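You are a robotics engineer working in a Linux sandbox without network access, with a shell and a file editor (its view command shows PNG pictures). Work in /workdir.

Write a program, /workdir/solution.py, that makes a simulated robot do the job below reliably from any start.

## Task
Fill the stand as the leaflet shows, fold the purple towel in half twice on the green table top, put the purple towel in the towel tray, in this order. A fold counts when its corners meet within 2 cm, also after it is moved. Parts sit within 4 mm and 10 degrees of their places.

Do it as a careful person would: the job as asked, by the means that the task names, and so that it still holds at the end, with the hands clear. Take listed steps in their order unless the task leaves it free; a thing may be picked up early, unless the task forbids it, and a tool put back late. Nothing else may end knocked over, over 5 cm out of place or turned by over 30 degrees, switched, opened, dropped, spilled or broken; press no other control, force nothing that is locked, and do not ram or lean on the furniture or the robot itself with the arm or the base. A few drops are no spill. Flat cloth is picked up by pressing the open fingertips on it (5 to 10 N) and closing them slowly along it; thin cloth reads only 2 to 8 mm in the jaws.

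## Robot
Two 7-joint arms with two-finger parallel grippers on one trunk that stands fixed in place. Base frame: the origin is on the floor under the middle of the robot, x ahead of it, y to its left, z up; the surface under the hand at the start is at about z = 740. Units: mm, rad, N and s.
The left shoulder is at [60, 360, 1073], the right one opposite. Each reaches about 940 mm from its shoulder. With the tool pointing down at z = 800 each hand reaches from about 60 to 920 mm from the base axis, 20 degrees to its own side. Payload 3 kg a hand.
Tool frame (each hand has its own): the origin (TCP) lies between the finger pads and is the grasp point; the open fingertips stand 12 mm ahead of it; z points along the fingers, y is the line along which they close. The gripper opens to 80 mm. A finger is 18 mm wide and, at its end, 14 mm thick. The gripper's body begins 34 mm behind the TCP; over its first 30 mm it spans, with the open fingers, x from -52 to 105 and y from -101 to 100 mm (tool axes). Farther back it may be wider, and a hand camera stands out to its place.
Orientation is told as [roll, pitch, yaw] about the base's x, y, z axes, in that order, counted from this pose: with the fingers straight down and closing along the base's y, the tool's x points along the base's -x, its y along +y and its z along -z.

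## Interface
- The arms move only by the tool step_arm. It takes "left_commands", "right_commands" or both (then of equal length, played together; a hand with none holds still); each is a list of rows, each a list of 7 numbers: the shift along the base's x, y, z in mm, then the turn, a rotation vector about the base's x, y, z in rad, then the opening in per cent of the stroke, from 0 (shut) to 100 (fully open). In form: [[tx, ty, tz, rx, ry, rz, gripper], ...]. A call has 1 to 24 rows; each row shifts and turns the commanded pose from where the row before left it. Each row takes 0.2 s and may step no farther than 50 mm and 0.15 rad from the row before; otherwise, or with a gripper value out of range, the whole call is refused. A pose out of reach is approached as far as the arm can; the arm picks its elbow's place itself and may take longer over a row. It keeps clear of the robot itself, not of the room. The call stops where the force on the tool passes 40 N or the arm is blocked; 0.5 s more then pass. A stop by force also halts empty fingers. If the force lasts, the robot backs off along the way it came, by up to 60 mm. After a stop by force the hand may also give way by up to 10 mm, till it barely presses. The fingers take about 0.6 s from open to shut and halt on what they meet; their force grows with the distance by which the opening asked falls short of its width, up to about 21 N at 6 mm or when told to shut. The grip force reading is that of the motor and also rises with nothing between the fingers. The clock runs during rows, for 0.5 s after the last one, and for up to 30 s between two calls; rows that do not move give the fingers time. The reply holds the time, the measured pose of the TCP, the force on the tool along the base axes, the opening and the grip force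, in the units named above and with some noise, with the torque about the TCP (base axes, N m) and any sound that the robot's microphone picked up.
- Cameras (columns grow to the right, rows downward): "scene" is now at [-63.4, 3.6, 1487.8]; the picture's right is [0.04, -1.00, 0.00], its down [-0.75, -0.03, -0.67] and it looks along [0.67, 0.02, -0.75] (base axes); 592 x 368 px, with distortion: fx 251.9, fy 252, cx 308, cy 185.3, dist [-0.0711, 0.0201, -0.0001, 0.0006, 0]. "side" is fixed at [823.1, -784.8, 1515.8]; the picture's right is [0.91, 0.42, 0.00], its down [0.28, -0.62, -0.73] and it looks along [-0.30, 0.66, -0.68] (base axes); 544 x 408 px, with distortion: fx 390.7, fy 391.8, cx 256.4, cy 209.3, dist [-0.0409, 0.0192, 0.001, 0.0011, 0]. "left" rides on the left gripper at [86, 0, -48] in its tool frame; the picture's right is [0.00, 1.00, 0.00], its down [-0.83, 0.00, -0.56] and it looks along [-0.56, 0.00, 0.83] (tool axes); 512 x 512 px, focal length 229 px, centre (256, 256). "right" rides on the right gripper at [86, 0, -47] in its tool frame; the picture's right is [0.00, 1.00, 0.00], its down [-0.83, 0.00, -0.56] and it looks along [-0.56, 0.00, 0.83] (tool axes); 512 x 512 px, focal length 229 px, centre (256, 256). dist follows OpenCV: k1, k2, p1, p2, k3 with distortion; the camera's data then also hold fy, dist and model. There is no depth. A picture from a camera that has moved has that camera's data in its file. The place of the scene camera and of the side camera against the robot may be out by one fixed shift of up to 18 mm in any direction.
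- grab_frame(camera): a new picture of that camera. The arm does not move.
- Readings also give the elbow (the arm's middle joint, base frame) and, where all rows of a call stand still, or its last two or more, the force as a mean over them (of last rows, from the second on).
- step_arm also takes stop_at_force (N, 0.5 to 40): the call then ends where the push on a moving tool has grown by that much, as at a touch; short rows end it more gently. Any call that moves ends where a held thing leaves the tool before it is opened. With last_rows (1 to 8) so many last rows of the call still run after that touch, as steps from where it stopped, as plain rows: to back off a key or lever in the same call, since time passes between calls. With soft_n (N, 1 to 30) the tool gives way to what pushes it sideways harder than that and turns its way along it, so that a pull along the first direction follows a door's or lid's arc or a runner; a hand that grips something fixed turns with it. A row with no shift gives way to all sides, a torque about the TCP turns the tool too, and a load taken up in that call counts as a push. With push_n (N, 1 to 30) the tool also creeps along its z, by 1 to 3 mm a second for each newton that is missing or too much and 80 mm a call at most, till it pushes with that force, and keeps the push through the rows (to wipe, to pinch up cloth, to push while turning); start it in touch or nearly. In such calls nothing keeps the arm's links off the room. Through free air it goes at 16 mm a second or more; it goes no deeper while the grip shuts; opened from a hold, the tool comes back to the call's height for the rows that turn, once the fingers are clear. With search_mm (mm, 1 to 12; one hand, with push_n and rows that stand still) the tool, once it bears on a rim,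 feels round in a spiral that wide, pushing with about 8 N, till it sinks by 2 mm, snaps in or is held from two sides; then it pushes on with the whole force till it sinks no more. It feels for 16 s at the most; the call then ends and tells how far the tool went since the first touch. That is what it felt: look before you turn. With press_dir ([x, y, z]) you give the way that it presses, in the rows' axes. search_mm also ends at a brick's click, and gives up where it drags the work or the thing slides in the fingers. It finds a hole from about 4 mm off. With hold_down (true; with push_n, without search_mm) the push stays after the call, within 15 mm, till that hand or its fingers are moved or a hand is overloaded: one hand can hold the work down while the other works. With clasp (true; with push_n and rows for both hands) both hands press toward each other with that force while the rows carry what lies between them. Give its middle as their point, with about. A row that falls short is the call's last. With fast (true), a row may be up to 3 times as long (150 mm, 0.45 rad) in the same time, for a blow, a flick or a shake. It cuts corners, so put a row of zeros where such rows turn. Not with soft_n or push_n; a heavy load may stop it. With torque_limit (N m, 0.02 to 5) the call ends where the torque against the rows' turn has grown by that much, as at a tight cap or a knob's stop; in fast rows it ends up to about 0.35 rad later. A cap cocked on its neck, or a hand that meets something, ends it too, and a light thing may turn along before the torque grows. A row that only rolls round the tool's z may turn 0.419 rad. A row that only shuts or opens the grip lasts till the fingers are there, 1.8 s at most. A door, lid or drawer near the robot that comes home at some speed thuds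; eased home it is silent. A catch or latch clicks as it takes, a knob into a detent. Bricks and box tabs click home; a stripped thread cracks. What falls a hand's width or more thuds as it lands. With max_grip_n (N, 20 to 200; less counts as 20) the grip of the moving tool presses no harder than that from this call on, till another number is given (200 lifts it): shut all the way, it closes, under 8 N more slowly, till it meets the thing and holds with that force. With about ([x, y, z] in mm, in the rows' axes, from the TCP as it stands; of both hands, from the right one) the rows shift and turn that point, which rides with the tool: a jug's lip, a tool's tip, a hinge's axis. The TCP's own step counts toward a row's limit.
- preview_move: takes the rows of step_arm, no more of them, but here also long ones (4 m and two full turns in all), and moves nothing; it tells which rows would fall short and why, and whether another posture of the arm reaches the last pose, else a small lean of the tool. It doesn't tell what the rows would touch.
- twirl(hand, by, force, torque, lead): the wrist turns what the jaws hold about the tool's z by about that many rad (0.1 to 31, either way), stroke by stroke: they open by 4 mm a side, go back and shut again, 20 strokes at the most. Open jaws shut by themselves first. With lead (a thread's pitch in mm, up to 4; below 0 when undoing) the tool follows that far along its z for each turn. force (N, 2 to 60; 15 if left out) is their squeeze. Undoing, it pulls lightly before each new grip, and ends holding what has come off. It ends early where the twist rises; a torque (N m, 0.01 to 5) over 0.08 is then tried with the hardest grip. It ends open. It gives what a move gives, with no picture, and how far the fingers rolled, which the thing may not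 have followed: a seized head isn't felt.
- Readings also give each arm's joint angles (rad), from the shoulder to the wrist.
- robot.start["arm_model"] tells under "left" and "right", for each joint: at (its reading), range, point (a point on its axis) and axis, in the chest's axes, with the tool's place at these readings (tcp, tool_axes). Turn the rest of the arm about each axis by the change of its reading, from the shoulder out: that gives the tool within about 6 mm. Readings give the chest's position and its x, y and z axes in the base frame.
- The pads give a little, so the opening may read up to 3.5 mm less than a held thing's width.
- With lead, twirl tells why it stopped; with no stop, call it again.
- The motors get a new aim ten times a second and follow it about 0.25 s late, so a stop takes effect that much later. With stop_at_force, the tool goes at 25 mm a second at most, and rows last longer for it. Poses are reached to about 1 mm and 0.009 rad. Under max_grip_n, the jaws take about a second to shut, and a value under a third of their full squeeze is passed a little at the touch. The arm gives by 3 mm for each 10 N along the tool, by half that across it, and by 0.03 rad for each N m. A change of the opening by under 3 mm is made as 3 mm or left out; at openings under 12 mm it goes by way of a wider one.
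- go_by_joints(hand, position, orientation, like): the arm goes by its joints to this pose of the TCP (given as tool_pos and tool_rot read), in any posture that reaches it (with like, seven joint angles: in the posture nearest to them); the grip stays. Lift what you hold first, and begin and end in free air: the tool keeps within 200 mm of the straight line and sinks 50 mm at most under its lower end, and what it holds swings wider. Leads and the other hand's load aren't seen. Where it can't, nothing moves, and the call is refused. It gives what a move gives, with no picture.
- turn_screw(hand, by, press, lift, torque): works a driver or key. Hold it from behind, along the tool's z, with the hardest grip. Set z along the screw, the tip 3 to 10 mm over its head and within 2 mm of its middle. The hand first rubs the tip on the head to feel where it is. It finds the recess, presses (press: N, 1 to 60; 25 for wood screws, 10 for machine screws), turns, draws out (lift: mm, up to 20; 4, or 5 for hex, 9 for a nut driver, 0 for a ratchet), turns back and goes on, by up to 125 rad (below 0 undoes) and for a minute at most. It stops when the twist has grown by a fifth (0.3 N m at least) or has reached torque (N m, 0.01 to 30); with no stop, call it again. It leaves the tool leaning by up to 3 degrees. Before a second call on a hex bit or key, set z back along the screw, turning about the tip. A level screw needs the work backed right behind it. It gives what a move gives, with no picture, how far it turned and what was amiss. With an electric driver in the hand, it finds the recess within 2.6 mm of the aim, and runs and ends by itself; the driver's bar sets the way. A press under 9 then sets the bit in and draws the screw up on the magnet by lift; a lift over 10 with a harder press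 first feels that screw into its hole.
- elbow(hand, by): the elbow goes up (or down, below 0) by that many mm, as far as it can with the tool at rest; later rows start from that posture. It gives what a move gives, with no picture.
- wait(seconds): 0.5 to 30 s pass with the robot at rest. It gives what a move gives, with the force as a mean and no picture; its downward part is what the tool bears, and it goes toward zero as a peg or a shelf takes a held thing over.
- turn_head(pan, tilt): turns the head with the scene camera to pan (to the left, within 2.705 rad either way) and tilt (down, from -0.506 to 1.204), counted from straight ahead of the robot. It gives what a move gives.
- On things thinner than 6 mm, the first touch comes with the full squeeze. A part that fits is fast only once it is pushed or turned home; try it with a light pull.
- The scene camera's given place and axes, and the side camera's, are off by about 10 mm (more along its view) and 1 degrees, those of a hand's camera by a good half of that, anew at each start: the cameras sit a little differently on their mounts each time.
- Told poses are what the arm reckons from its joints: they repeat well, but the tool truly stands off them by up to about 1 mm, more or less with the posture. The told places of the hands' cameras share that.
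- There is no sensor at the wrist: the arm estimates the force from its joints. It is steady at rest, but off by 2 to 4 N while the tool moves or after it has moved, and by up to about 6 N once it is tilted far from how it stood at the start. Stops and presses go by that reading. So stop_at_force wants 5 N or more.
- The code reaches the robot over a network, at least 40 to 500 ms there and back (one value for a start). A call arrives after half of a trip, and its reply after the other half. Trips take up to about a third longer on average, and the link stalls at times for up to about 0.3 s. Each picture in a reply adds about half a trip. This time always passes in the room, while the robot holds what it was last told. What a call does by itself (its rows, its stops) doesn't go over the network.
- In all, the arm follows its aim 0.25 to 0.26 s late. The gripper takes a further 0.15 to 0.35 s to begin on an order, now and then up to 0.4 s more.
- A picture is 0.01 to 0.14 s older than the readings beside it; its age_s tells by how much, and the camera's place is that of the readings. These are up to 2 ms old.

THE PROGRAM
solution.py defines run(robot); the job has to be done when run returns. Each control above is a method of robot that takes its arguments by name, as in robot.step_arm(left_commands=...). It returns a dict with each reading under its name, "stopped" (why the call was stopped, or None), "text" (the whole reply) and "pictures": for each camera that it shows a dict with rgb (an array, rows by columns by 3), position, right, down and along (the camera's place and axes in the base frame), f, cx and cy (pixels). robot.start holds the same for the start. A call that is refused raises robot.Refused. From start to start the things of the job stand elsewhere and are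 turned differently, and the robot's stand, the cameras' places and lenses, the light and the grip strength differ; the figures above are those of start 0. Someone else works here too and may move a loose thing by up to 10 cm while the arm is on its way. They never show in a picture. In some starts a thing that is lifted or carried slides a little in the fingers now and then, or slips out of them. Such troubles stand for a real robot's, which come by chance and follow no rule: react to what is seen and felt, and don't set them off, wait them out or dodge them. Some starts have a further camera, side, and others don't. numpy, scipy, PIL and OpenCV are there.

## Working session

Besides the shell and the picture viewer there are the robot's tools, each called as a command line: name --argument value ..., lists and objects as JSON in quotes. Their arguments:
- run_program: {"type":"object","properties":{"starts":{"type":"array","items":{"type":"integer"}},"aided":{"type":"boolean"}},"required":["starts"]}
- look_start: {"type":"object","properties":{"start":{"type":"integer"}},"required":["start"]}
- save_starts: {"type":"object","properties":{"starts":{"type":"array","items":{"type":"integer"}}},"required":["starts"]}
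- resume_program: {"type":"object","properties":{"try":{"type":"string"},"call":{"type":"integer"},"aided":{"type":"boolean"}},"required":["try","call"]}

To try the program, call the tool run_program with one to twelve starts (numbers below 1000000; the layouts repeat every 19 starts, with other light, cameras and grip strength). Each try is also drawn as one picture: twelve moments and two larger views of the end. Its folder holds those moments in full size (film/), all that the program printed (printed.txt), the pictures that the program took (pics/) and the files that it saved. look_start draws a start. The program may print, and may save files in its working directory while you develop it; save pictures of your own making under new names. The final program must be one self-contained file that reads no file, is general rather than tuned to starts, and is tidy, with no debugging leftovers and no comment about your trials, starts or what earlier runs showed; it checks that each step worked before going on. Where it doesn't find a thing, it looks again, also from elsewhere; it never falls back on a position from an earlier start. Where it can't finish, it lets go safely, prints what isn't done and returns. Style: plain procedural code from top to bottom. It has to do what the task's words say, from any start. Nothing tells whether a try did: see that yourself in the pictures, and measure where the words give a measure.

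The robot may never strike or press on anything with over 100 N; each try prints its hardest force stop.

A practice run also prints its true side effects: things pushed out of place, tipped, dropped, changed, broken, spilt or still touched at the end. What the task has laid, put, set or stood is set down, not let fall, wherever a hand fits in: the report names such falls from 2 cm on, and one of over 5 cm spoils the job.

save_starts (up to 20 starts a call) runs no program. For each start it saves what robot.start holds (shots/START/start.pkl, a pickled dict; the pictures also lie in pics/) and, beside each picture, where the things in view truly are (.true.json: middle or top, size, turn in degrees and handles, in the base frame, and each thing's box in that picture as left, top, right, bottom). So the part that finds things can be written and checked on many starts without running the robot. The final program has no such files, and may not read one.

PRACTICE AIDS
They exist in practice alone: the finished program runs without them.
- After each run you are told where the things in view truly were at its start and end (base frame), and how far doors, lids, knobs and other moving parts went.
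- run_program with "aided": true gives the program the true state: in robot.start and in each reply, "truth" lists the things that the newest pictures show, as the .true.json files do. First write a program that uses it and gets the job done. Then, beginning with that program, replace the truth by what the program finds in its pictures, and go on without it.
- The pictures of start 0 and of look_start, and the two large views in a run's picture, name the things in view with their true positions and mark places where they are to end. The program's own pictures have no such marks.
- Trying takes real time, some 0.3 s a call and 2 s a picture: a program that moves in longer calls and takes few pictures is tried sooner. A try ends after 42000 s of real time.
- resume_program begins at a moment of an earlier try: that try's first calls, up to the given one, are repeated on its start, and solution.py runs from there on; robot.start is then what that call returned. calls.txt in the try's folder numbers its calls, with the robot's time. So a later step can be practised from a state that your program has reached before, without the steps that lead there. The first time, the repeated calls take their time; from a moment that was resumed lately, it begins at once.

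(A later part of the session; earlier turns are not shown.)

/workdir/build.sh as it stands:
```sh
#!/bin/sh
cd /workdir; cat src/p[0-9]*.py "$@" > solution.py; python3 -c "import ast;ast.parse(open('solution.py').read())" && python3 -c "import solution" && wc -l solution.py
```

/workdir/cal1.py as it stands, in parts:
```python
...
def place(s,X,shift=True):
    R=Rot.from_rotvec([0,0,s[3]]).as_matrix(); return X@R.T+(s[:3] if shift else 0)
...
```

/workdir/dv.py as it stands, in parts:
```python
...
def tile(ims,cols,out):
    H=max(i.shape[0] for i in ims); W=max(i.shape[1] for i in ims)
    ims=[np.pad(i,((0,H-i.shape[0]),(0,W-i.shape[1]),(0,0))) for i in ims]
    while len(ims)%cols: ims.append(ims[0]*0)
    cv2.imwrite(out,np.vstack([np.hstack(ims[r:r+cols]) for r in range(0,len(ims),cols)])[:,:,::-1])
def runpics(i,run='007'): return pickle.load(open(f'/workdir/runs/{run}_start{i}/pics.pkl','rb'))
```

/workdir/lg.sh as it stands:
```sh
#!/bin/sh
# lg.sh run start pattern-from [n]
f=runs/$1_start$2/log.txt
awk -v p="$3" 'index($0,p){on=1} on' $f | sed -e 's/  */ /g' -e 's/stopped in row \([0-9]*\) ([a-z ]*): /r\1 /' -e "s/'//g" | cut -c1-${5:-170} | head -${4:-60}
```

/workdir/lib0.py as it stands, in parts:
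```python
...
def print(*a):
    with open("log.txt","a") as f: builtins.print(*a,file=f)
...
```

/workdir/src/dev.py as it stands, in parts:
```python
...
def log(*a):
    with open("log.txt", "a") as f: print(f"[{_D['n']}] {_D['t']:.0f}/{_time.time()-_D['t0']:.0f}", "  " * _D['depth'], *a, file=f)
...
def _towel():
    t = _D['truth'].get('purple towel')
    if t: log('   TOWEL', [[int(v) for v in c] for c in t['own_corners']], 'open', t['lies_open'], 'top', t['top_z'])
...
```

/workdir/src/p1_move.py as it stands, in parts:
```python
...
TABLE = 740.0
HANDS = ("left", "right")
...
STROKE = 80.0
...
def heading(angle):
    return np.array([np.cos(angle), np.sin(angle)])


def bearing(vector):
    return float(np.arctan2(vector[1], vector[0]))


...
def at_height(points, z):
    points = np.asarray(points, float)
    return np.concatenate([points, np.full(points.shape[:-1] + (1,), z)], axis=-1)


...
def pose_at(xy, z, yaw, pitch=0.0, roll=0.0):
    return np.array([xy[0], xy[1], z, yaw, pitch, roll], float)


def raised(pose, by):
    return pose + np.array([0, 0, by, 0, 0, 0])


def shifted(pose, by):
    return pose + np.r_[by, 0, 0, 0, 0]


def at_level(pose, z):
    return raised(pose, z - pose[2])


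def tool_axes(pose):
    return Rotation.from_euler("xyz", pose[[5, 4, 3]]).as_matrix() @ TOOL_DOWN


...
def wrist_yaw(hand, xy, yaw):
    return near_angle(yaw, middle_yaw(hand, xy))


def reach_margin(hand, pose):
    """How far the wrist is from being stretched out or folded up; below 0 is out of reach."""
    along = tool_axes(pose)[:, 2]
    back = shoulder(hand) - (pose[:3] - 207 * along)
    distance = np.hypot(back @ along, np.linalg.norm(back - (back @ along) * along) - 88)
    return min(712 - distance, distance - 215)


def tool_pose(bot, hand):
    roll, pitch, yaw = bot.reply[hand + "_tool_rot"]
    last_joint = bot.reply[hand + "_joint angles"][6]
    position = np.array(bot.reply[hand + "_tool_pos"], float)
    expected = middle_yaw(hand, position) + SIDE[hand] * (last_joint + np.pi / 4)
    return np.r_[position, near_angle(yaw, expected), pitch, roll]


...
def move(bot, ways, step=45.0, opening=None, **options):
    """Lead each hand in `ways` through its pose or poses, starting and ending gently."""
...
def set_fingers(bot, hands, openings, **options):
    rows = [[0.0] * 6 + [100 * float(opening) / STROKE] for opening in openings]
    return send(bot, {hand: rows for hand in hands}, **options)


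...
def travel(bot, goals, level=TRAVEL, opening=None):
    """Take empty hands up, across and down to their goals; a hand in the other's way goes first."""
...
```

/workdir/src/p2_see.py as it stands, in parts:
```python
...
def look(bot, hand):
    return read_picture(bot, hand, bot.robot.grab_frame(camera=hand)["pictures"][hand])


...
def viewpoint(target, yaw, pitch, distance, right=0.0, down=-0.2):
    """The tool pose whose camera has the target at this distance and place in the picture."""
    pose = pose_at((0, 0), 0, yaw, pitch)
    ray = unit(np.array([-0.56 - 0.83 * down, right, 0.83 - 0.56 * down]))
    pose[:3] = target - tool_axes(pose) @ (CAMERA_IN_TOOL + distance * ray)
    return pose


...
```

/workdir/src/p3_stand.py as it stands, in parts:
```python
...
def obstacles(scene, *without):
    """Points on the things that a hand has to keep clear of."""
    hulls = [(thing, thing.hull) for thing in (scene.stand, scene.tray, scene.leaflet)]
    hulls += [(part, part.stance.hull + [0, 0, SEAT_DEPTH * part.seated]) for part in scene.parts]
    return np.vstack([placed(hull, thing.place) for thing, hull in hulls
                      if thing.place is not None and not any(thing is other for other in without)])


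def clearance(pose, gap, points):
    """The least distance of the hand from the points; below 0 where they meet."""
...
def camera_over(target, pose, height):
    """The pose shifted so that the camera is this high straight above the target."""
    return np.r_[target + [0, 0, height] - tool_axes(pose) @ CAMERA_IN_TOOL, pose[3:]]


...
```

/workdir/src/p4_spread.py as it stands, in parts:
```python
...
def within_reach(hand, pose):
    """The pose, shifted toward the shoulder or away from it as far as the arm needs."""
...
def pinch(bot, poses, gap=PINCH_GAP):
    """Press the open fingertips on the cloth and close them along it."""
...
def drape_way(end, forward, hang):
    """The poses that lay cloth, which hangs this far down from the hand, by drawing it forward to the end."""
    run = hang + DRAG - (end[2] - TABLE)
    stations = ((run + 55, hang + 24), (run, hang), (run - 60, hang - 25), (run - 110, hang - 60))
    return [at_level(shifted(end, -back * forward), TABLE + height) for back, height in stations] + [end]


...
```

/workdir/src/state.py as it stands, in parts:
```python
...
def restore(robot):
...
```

```bash
cd /workdir; ./lg.sh 024 2 "" 60 200; cat > full.py <<'E'
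# full.py run:start:idx,.. [cols] [size]: whole pictures
from off import *
ims=[]
for a in sys.argv[1].split():
    run,i,sel=a.split(':'); P=runpics(int(i),run)
    for k in sel.split(','):
        im=np.clip(P[int(k)]['pic']['rgb'][20:440,46:466]*1.35,0,255).astype(np.uint8).copy()
        s=int(sys.argv[3]) if len(sys.argv)>3 else 320; im=cv2.resize(im,(s,s),interpolation=cv2.INTER_AREA)
        cv2.putText(im,f"{run}:{i}:{k} {P[int(k)]['hand'][0]}",(4,14),0,.5,(255,255,255)); ims.append(im)
tile(ims,int(sys.argv[2]) if len(sys.argv)>2 else 4,'v/a.png')
E
python3 full.py 024:2:0,1,2,4,5,6,7,8
```

```text
[1] 387/468 . 16 l [460.0, 233.0, 937.3] [-1.2 -0.9 -0. ] F[0.4, -0.2, 0.6] g80.0 
[1] 387/468 > pinch {right:[556.88 -15.58 776. 1.59 0. 0. ]} 78
[2] 391/476 . 17 r [557.4, -16.4, 801.1] [1.58 0. 0.01] F[0.6, 0.9, 1.8] g80.0 
[3] 393/483 . 7 {stop_at_force: 7, max_grip_n: 200} r [556.7, -15.3, 776.3] [ 1.59 0. -0. ] F[0.4, 0.3, 3.3] g80.0 
[4] 395/495 . 5 {push_n: 8} r [556.6, -15.3, 771.0] [ 1.59 0. -0. ] F[0.9, -1.0, 4.4] g77.1 
[5] 400/551 . 21 {push_n: 8} r [557.9, -14.5, 768.6] [ 1.59 -0.01 -0. ] F[2.2, -1.5, 7.8] g17.7 
[6] 401/556 . 1 r [557.9, -14.5, 768.6] [ 1.59 -0.01 -0. ] F[2.2, -1.3, 7.8] g17.7 
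[6] 401/556 < pinch None
[7] 401/557 pic 0 left
[8] 401/562 pic 1 right
[8] 401/562 TOWEL [[626, -113, 750], [624, -106, 766], [622, -91, 743], [619, -109, 746]] open 0.2 top 789.0
[9] 404/585 . 6 r [555.3, -16.3, 814.8] [1.59 0.01 0. ] F[0.9, -0.3, 1.9] g17.1 
[10] 404/588 pic 2 left
[11] 404/592 pic 3 right
[11] 404/592 TOWEL [[607, -101, 745], [607, -95, 757], [610, -81, 743], [602, -97, 743]] open 0.17 top 835.0
[12] 406/617 . 5 r [557.2, -15.6, 870.3] [1.59 0.01 0. ] F[2.0, -0.6, -0.1] g17.1 
[13] 406/619 pic 4 left
[14] 406/623 pic 5 right
[14] 406/623 TOWEL [[596, -87, 788], [605, -88, 806], [594, -64, 771], [593, -84, 784]] open 0.16 top 890.0
[15] 412/699 . 23 r [603.3, -534.1, 870.4] [-0.47 -0. 0. ] F[1.4, 1.1, -0.7] g16.5 
[16] 412/702 pic 6 right
[16] 412/702 TOWEL [[531, -546, 784], [522, -551, 801], [554, -549, 764], [535, -544, 779]] open 0.15 top 889.0
[17] 414/737 . 10 r [604.3, -535.2, 778.8] [-0.48 -0.01 0. ] F[-1.1, -0.6, 11.6] g16.5 
[18] 414/741 pic 7 right
[18] 414/741 TOWEL [[496, -558, 751], [499, -558, 759], [556, -549, 746], [504, -557, 747]] open 0.18 top 800.0
[18] 414/741 > release (right)
[19] 423/861 . 4 r [604.2, -535.9, 781.5] [-0.49 -0.01 0. ] F[-0.1, 1.2, 3.4] g80.0 
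[20] 425/873 . 6 r [603.2, -534.2, 868.4] [-0.48 -0. 0. ] F[-0.7, 1.6, 2.0] g80.0 
[20] 425/873 < release None
[21] 427/877 . 7 r [671.6, -533.9, 998.4] [ 0. 0.3 -0. ] F[-1.4, 0.2, 0.5] g80.0 
[22] 427/878 pic 8 right
[22] 427/878 TOWEL [[486, -558, 751], [488, -559, 758], [556, -550, 746], [498, -557, 747]] open 0.21 top 803.0
[22] 427/878 mount {left: array([ 5.88, -2.26, -5.59, -0.13, -8.3 , 11.51]), right: array([ 3. , -0.63, 14.47, 1.37, 2.83, -0.39])}
```

View /workdir/v/a.png

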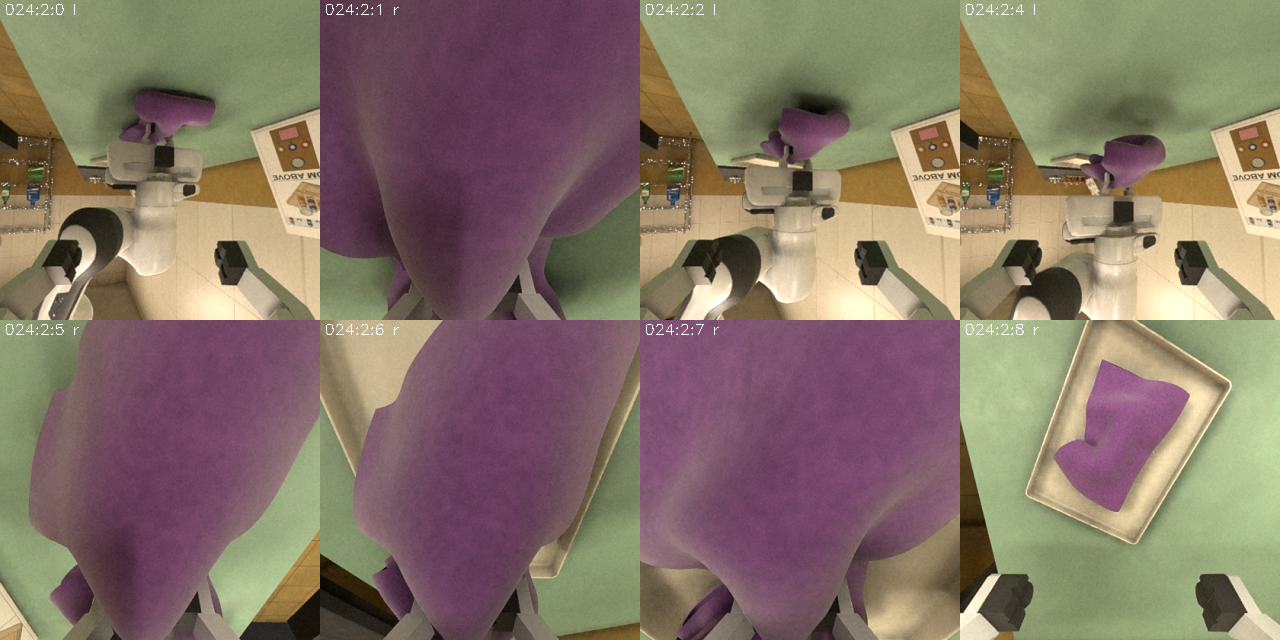

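resume_program --try "023_start2" --call 200 --aided true

```text
start 2: the program ran to its end; ended at 428 s after 24 calls; force stops 0; side effects: none; picture: runs/025_start2/film.png
truly, at the start (base frame, mm): guest stand middle [627.0, 390.0, 751.0], turned 35.0 degrees; guest beaker middle [691.0, 15.0, 778.0], turned -153.0 degrees; small shampoo bottle middle [539.0, 35.0, 778.0], turned -157.0 degrees; small bath foam bottle middle [491.0, 101.0, 778.0], turned -105.0 degrees; small lotion bottle middle [565.0, 182.0, 778.0], turned -109.0 degrees; guest soap middle [444.0, 198.0, 751.0], turned 31.0 degrees; purple towel middle [632.0, -106.0, 763.0], its own corners [[521.0, -160.0, 743.0], [632.0, -199.0, 767.0], [789.0, -146.0, 743.0], [570.0, -166.0, 793.0]], 26% lying open; green table top top [715.0, -100.0, 740.0], turned -90.0 degrees; towel tray top [603.0, -534.0, 744.0], turned -117.0 degrees; towel tray middle [603.0, -534.0, 752.0], turned -117.0 degrees
truly, at the end (base frame, mm): guest stand middle [628.0, 390.0, 751.0], turned 34.0 degrees; guest beaker middle [593.0, 443.0, 784.0], turned -118.0 degrees; small shampoo bottle middle [597.0, 360.0, 784.0], turned -167.0 degrees; small bath foam bottle middle [633.0, 384.0, 784.0], turned -114.0 degrees; small lotion bottle middle [668.0, 408.0, 784.0], turned -36.0 degrees; guest soap middle [667.0, 336.0, 757.0], turned 34.0 degrees; purple towel middle [555.0, 6.0, 754.0], its own corners [[624.0, -104.0, 747.0], [623.0, -90.0, 761.0], [596.0, -105.0, 743.0], [629.0, -96.0, 743.0]], 25% lying open; green table top top [715.0, -100.0, 740.0], turned -90.0 degrees; towel tray top [603.0, -534.0, 744.0], turned -117.0 degrees; guest stand leaflet middle [912.0,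 212.0, 873.0], turned -97.0 degrees
```

```bash
cd /workdir; ./lg.sh 025 2 "" 60 200 | grep -v " pic "; python3 full.py 025:2:0,1,2,4,5,6,8,9
```

```text
[1] 387/10 . 16 l [459.8, 232.9, 937.5] [-1.2 -0.9 -0.01] F[-0.3, -0.7, 0.7] g80.0 
[1] 387/10 > pinch {right:[555.38 59.41 776. 0.02 0. 0. ]} 78
[2] 390/17 . 12 r [554.9, 59.0, 801.5] [ 0.02 -0. 0.01] F[-0.4, 1.8, 1.3] g80.0 
[3] 392/26 . 8 {stop_at_force: 7, max_grip_n: 200} r [555.4, 59.4, 775.8] [ 0.02 -0. -0. ] F[-0.8, -0.1, 2.6] g80.0 
[4] 394/40 . 5 {push_n: 8} r [555.6, 59.4, 769.0] [ 0.02 -0. -0.01] F[0.6, -0.5, 3.0] g77.1 
[5] 400/107 . 21 {push_n: 8} r [555.7, 60.2, 766.3] [0.01 0. 0.01] F[0.9, -0.6, 8.1] g14.8 
[6] 401/119 . 1 r [555.7, 60.2, 766.3] [0.01 0. 0.01] F[0.7, -0.6, 8.1] g14.8 
[6] 401/119 < pinch None
[8] 401/127 TOWEL [[625, -105, 751], [622, -91, 763], [626, -83, 743], [619, -100, 747]] open 0.22 top 789.0
[9] 404/146 . 6 r [555.3, 58.9, 812.7] [ 0.02 -0. -0.01] F[-1.0, -0.1, 2.1] g13.6 
[11] 404/152 TOWEL [[625, -95, 751], [623, -81, 763], [627, -73, 743], [620, -90, 747]] open 0.22 top 835.0
[12] 408/176 . 12 r [555.1, 59.4, 1000.0] [ 0.02 0. -0. ] F[1.3, 0.6, 1.8] g13.6 
[14] 408/181 TOWEL [[616, 53, 819], [612, 32, 838], [576, 78, 769], [615, 60, 817]] open 0.09 top 1021.0
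[15] 414/220 . 24 r [557.1, -26.2, 865.7] [ 0.02 -0. -0. ] F[0.7, -2.1, 2.8] g13.6 
[16] 416/234 . 7 r [555.6, 60.5, 784.8] [ 0.02 -0. -0. ] F[0.6, 0.4, 1.6] g13.6 
[18] 416/240 TOWEL [[624, -104, 747], [623, -90, 761], [596, -105, 743], [629, -96, 743]] open 0.22 top 806.0
[18] 416/240 > release (right)
[19] 419/263 . 4 r [555.6, 59.6, 784.6] [ 0.02 -0. 0.01] F[0.5, 0.7, 2.1] g80.0 
[20] 421/271 . 5 r [554.9, 59.5, 874.9] [ 0.02 -0. 0.01] F[0.1, 1.4, 2.2] g80.0 
[20] 421/271 < release None
[21] 424/275 . 10 r [615.8, -185.3, 1110.5] [ 0. 0.3 -0. ] F[-1.2, -0.2, 1.1] g80.0 
[22] 428/280 . 16 l [616.0, 154.9, 1110.2] [0. 0.3 0. ] F[-0.3, -0.8, 0.1] g80.0 r [616.0, -185.1, 1110.4] [ 0. 0.29 -0. ] F[-0.2, -0.3, 1.3] g80.0 
[24] 428/283 TOWEL [[624, -104, 747], [623, -90, 761], [596, -105, 743], [629, -96, 743]] open 0.25 top 783.0
[24] 428/283 seen 29980 [([483, -100], 1.7, 0.2), ([622, -102], 1.8, 0.1), ([622, 111], 1.6, 0.7), ([488, 103], 1.8, 0.8)]
[24] 428/283 rect [554.63 2.43 -0. ] [140.12 212.65] 6.3
[24] 428/283 mount {left: array([ 5.88, -2.26, -5.59, -0.13, -8.3 , 11.51]), right: array([ 3. , -0.63, 14.47, 1.37, 2.83, -0.39])}
```

View /workdir/v/a.png

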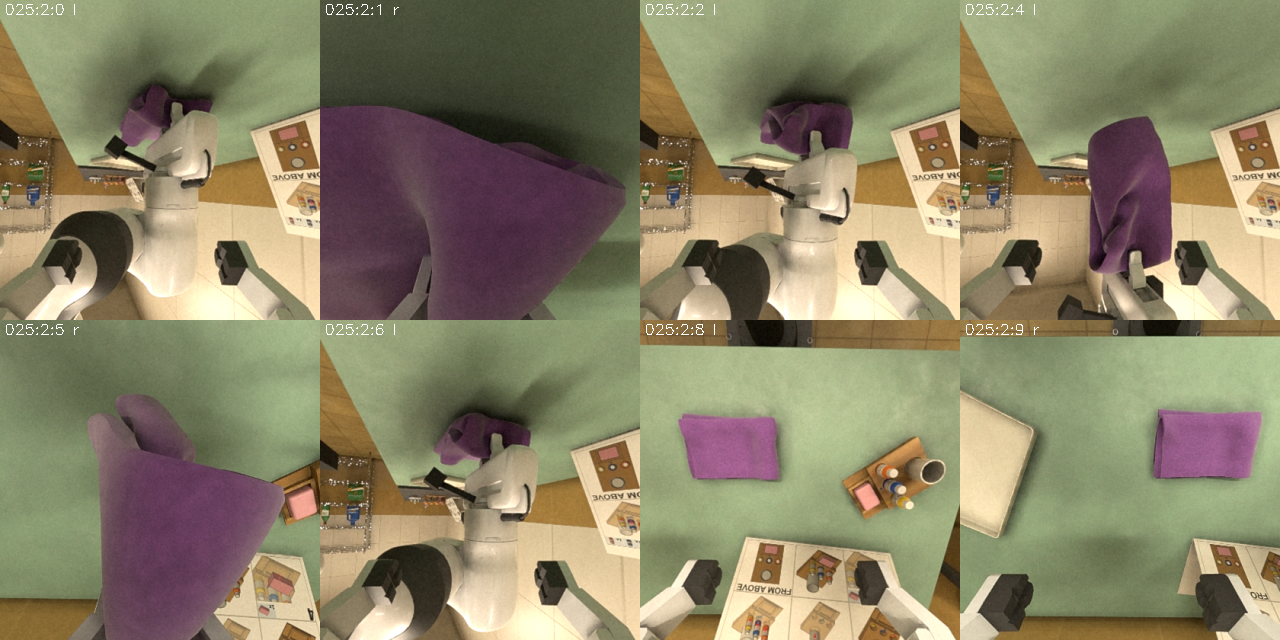

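```bash
cd /workdir && cat > src/exp.py <<'E'

def _pics(bot, hands):
    for h in hands: look(bot, h)
    _towel()

def _side(bot, target):
    pose = within_reach("left", viewpoint(target, -1.2, -0.9, 400))
    pose[2] = max(pose[2], TABLE + 90)
    return pose

def dev_run(robot):
    bot, scene = restore(robot)
    bot.opening = {h: STROKE for h in HANDS}
    P = np.array([556.88, -15.58, 0.02]); size = np.array([138.6, 228.7])
    along = heading(P[2] + np.pi / 2)
    gap, roll = {26: (70, 0.2), 27: (56, 0.3)}[_TRY]
    crease = P[:2] + size[1] / 2 * along
    pose = pose_at(crease + (4 - gap / 2 + 12 * roll) * along, TABLE + 14 + (gap / 2 + 14) * roll, P[2], 0, -roll)
    travel(bot, {"left": _side(bot, np.array([556, 30, 800.]))})
    pinch(bot, {"right": pose}, gap)
    _pics(bot, HANDS)
    pose = tool_pose(bot, "right")
    hang = 215
    top = pose_at(pose[:2] - 110 * along, TABLE + hang + 60, P[2])
    move(bot, {"right": [raised(shifted(pose, -10 * along), 60), top]}, step=20); _pics(bot, HANDS)
    forward = heading(scene.tray.place[2] + np.pi / 2); forward *= -np.sign(forward[0])
    yaw = wrist_yaw("right", scene.tray.place, bearing(forward) - np.pi / 2)
    end = pose_at(scene.tray.place[:2] + 100 * forward, TABLE + 50, yaw)
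    way = np.array(drape_way(end, forward, hang + 4))
    way[:, 5] = -np.minimum((way[:, 2] - TABLE) / 82, 1.1)
    log(way, [reach_margin("right", p) for p in way], [clearance(p, 20, obstacles(scene)) for p in way])
    first = at_level(way[0], top[2]); first[5] = 0
    move(bot, {"right": [first, way[0]]}, step=28); _pics(bot, ["right"])
    move(bot, {"right": way[1:]}, step=20); _pics(bot, ["right"])
    set_fingers(bot, ["right"], [25, 32, 40]); _pics(bot, ["right"])
    now = tool_pose(bot, "right"); out = now.copy(); out[:3] -= 50 * tool_axes(now)[:, 2]
    move(bot, {"right": out}, step=15)
    move(bot, {"right": [raised(out, 60), within_reach("right", camera_over(at_height(scene.tray.place[:2], TABLE), pose_at((0, 0), 0, yaw, 0.3), 300))]})
    _pics(bot, ["right"])
E
./build.sh src/dev.py src/state.py src/exp.py
```

```text
1536 solution.py
```

resume_program --try "023_start2" --call 200 --aided true

```text
start 2: the program ran to its end; ended at 423 s after 21 calls; force stops 0; side effects: none; picture: runs/026_start2/film.png
truly, at the start (base frame, mm): guest stand middle [627.0, 390.0, 751.0], turned 35.0 degrees; guest beaker middle [691.0, 15.0, 778.0], turned -153.0 degrees; small shampoo bottle middle [539.0, 35.0, 778.0], turned -157.0 degrees; small bath foam bottle middle [491.0, 101.0, 778.0], turned -105.0 degrees; small lotion bottle middle [565.0, 182.0, 778.0], turned -109.0 degrees; guest soap middle [444.0, 198.0, 751.0], turned 31.0 degrees; purple towel middle [632.0, -106.0, 763.0], its own corners [[521.0, -160.0, 743.0], [632.0, -199.0, 767.0], [789.0, -146.0, 743.0], [570.0, -166.0, 793.0]], 26% lying open; green table top top [715.0, -100.0, 740.0], turned -90.0 degrees; towel tray top [603.0, -534.0, 744.0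], turned -117.0 degrees; towel tray middle [603.0, -534.0, 752.0], turned -117.0 degrees
truly, at the end (base frame, mm): guest stand middle [628.0, 390.0, 751.0], turned 34.0 degrees; guest beaker middle [593.0, 443.0, 784.0], turned -118.0 degrees; small shampoo bottle middle [597.0, 360.0, 784.0], turned -167.0 degrees; small bath foam bottle middle [633.0, 384.0, 784.0], turned -114.0 degrees; small lotion bottle middle [668.0, 408.0, 784.0], turned -36.0 degrees; guest soap middle [667.0, 336.0, 757.0], turned 34.0 degrees; purple towel middle [785.0, -615.0, 769.0], its own corners [[785.0, -570.0, 743.0], [814.0, -570.0, 743.0], [772.0, -558.0, 753.0], [780.0, -560.0, 747.0]], 19% lying open; green table top top [715.0, -100.0, 740.0], turned -90.0 degrees; towel tray top [603.0, -534.0, 744.0], turned -117.0 degrees; towel tray middle [603.0, -534.0, 752.0], turned -117.0 degrees
```

```bash
cd /workdir; ./lg.sh 026 2 "" 60 200 | grep -v " pic "; python3 full.py 026:2:0,1,2,3,4,5,6,7
```

```text
[1] 387/8 . 16 l [449.5, 304.9, 946.5] [-1.2 -0.9 -0. ] F[-1.0, -1.0, 0.2] g80.0 
[1] 387/8 > pinch {right:[555.17 70.15 763.8 0.02 0. -0.2 ]} 70
[2] 390/18 . 13 r [555.9, 69.3, 789.4] [ 0.02 0. -0.2 ] F[-0.6, 0.8, 2.5] g69.9 
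[3] 393/35 . 8 {stop_at_force: 7, max_grip_n: 200} r [554.7, 69.7, 763.9] [ 0.02 0. -0.2 ] F[-1.1, -0.7, 2.8] g70.2 
[4] 394/49 . 5 {push_n: 8} r [554.8, 69.7, 762.6] [ 0.02 0. -0.2 ] F[-2.9, 0.1, 7.9] g69.9 
[5] 400/111 . 19 {push_n: 8} r [555.8, 69.3, 762.5] [ 0.02 -0.01 -0.2 ] F[1.3, -1.8, 7.9] g12.5 
[6] 401/120 . 1 r [555.8, 69.3, 762.5] [ 0.02 -0.01 -0.2 ] F[1.3, -2.0, 7.8] g12.5 
[6] 401/120 < pinch None
[8] 401/128 TOWEL [[624, -111, 751], [622, -100, 763], [626, -89, 743], [618, -105, 747]] open 0.23 top 793.0
[9] 406/169 . 16 r [557.2, -41.3, 1012.1] [0.02 0.01 0. ] F[2.5, -0.1, 0.8] g11.6 
[11] 406/174 TOWEL [[615, -52, 814], [612, -68, 832], [618, -38, 815], [615, -46, 813]] open 0.08 top 1043.0
[11] 406/174 [[ 762.49 -615.26 983. 1.1 0. -1.1 ]
 [ 713.48 -590.29 959. 1.1 0. -1.1 ]
 [ 660.02 -563.06 934. 1.1 0. -1.1 ]
 [ 615.47 -540.36 899. 1.1 0. -1.1 ]
 [ 513.9 -488.6 790. 1.1 0. -0.61]] [np.float64(183.93364301353176), np.float64(233.93205231762954), np.float64(210.79187585077517), np.float64(174.53100220087617), np.float64(110.52891463787671)] [np
[12] 412/226 . 24 r [763.1, -613.9, 1010.9] [ 1.1 0. -0.11] F[0.5, 0.1, 1.5] g11.6 
[13] 415/250 . 9 r [762.8, -614.1, 981.6] [ 1.1 0. -1.1] F[0.4, -1.0, 3.9] g11.6 
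[14] 415/253 TOWEL [[816, -584, 795], [831, -590, 823], [811, -568, 790], [818, -573, 793]] open 0.11 top 999.0
[15] 416/268 . 20 r [742.9, -605.0, 972.4] [ 1.1 0. -1.09] F[1.7, 0.5, 2.5] g11.6 
[16] 416/270 TOWEL [[802, -575, 787], [816, -580, 816], [795, -558, 782], [802, -564, 785]] open 0.11 top 990.0
[17] 418/284 . 3 r [743.1, -604.7, 972.9] [ 1.1 0. -1.1] F[1.1, -0.1, 4.1] g39.7 
[18] 418/286 TOWEL [[785, -570, 743], [814, -570, 743], [772, -558, 753], [780, -560, 747]] open 0.19 top 811.0
[19] 419/290 . 6 r [736.3, -601.3, 977.4] [ 1.09 0. -1.09] F[2.2, 0.4, 3.5] g39.7 
[20] 423/296 . 13 r [633.5, -473.4, 969.1] [1.1 0.29 0. ] F[-0.1, -1.1, 1.8] g39.7 
[21] 423/297 TOWEL [[785, -570, 743], [814, -570, 743], [772, -558, 753], [780, -560, 747]] open 0.19 top 811.0
[21] 423/297 mount {left: array([ 5.88, -2.26, -5.59, -0.13, -8.3 , 11.51]), right: array([ 3. , -0.63, 14.47, 1.37, 2.83, -0.39])}
```

View /workdir/v/a.png

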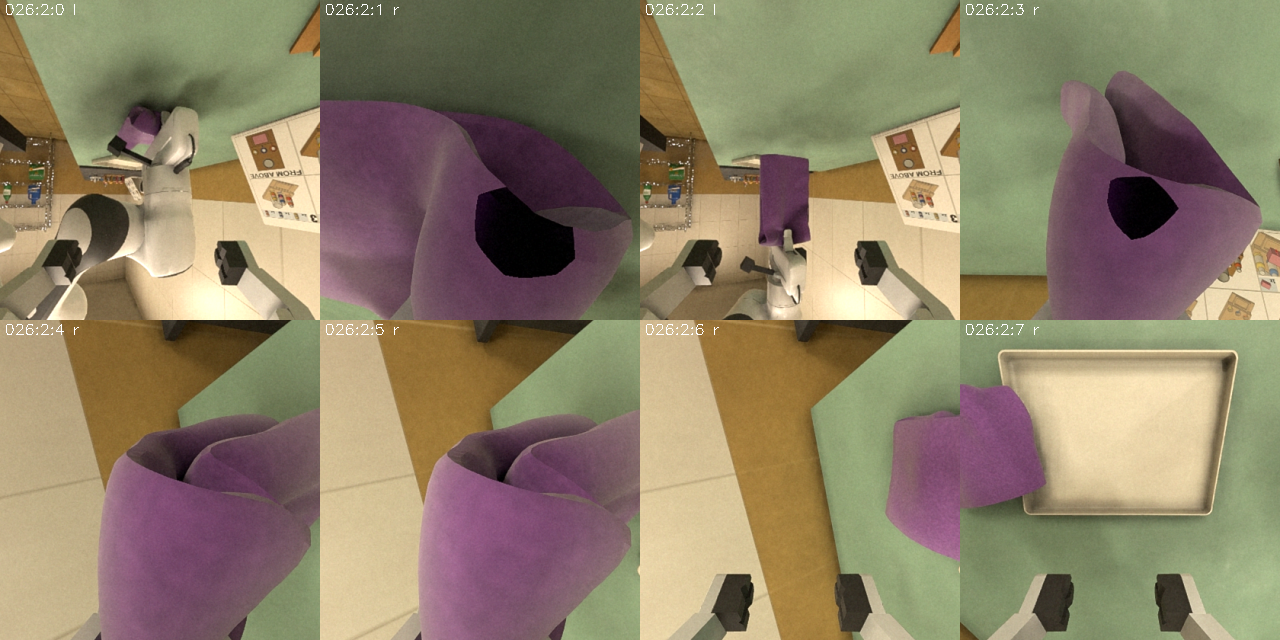

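```bash
cd /workdir && python3 - <<'E'
import pickle, numpy as np
np.set_printoptions(precision=2,suppress=True,linewidth=170)
P=pickle.load(open('runs/026_start2/pics.pkl','rb'))
for k in (3,4,5): print(P[k]['reply']['right_joint angles'],P[k]['reply']['right_elbow'], P[k]['reply']['text'][:420].replace('\n',' | '))
S=pickle.load(open('shots/2/start.pkl','rb'))
M=S['arm_model']
for h in ('left','right'):
  print(h, {k:(v if k!='joints' else '') for k,v in M[h].items()} if isinstance(M[h],dict) else M[h])
  for j in M[h].get('joints',[]): print(j)
E
```

```text
[0.787, 0.192, -0.229, 1.984, 0.058, 0.974, 0.51] [170.9, -274.9, 1368.1] t: 405.9 | left_tool_pos: [449.8, 304.5, 946.5] | left_tool_rot: [-0.002, -0.902, -1.197] | left_contact_force: [-1.2, -1.0, 0.7] | left_wrist_torque: [0.09, 0.07, -0.16] | left_finger_gap: 80.0 | left_grasp_force: 0.0 | left_joint angles: [1.101, -0.761, -1.318, 2.882, 0.48, 0.335, -1.843] | left_elbow: [38.9, 577.0, 1316.1] | right_tool_pos: [557.2, -41.3, 1012.1] | right_tool_rot: [0.002, 0.005, 0.021] | right_contact_force: [2.5, -0.1
[-0.152, 0.635, -0.147, 1.951, 0.276, -0.534, -1.641] [309.0, -410.0, 1279.0] t: 414.6 | left_tool_pos: [449.7, 304.4, 946.5] | left_tool_rot: [-0.002, -0.902, -1.197] | left_contact_force: [-0.1, -1.1, 0.2] | left_wrist_torque: [-0.01, 0.18, -0.09] | left_finger_gap: 80.0 | left_grasp_force: 0.1 | left_joint angles: [1.101, -0.763, -1.318, 2.882, 0.48, 0.335, -1.841] | left_elbow: [38.9, 577.0, 1316.1] | right_tool_pos: [762.8, -614.1, 981.6] | right_tool_rot: [-1.096, 0.003, 1.099] | right_contact_force: [0.4, -1
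[0.143, 0.67, -0.543, 2.049, -0.003, -0.571, -1.203] [315.0, -366.0, 1277.2] t: 416.3 | left_tool_pos: [449.7, 304.9, 946.5] | left_tool_rot: [-0.002, -0.902, -1.196] | left_contact_force: [-0.6, -1.3, 0.1] | left_wrist_torque: [-0.04, 0.14, 0.04] | left_finger_gap: 80.0 | left_grasp_force: 0.0 | left_joint angles: [1.1, -0.761, -1.316, 2.882, 0.48, 0.335, -1.841] | left_elbow: [38.9, 577.0, 1316.1] | right_tool_pos: [742.9, -605.0, 972.4] | right_tool_rot: [-1.094, 0.003, 1.101] | right_contact_force: [1.7, 0.5, 
left {'at': [0.11449, -0.28013, 0.14539, 2.44294, 0.048, 0.97669, 0.22672], 'range': [[-2.86234, 2.86234], [-1.72788, 1.72788], [-2.86234, 2.86234], [0.10472, 3.03687], [-2.86234, 2.86234], [-0.57596, 3.12414], [-3.64774, 2.07694]], 'point': [[60.0, 360.0, 0.0], [60.0, 360.0, 0.0], [-26.8, 370.0, 303.7], [49.8, 349.1, 326.3], [403.8, 263.2, 179.5], [403.8, 263.2, 179.5], [489.5, 243.4, 72.5]], 'axis': [[0.0, 0.0, -1.0], [0.1143, 0.9934, 0.0], [0.2747, -0.0316, -0.961], [0.2514, 0.967, 0.0401], [-0.8073, 0.1867, 0.5599], [0.2255, 0.9742, 0.0003], [0.0002, -0.0003, 1.0]], 'slides': [False, False, False, False, False, False, False], 'tcp': [489.5, 243.4, -27.5], 'tool_axes': [[-1.0, 0.0007, 0.0002], [0.0007, 1.0, 0.0003], [-0.0002, 0.0003, -1.0]]}
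right {'at': [0.2803, 0.08674, 0.08692, 2.19877, -0.00908, 0.85556, 0.37402], 'range': [[-2.86234, 2.86234], [-1.72788, 1.72788], [-2.86234, 2.86234], [0.10472, 3.03687], [-2.86234, 2.86234], [-0.57596, 3.12414], [-3.64774, 2.07694]], 'point': [[60.0, -360.0, 0.0], [60.0, -360.0, 0.0], [86.3, -352.4, 314.8], [163.0, -322.9, 307.7], [483.8, -198.1, 118.4], [483.8, -198.1, 118.4], [565.8, -166.0, 11.5]], 'axis': [[0.0, 0.0, 1.0], [-0.2766, 0.961, 0.0], [0.0833, 0.024, 0.9962], [-0.3587, 0.9334, 0.0075], [0.7034, 0.2756, -0.6551], [-0.3643, 0.9313, 0.0006], [0.0006, 0.0009, -1.0]], 'slides': [False, False, False, False, False, False, False], 'tcp': [565.9, -165.9, -88.5], 'tool_axes': [[-1.0, 0.0013, -0.0006], [0.0013, 1.0, 0.0009], [0.0006, 0.0009, -1.0]]}
```

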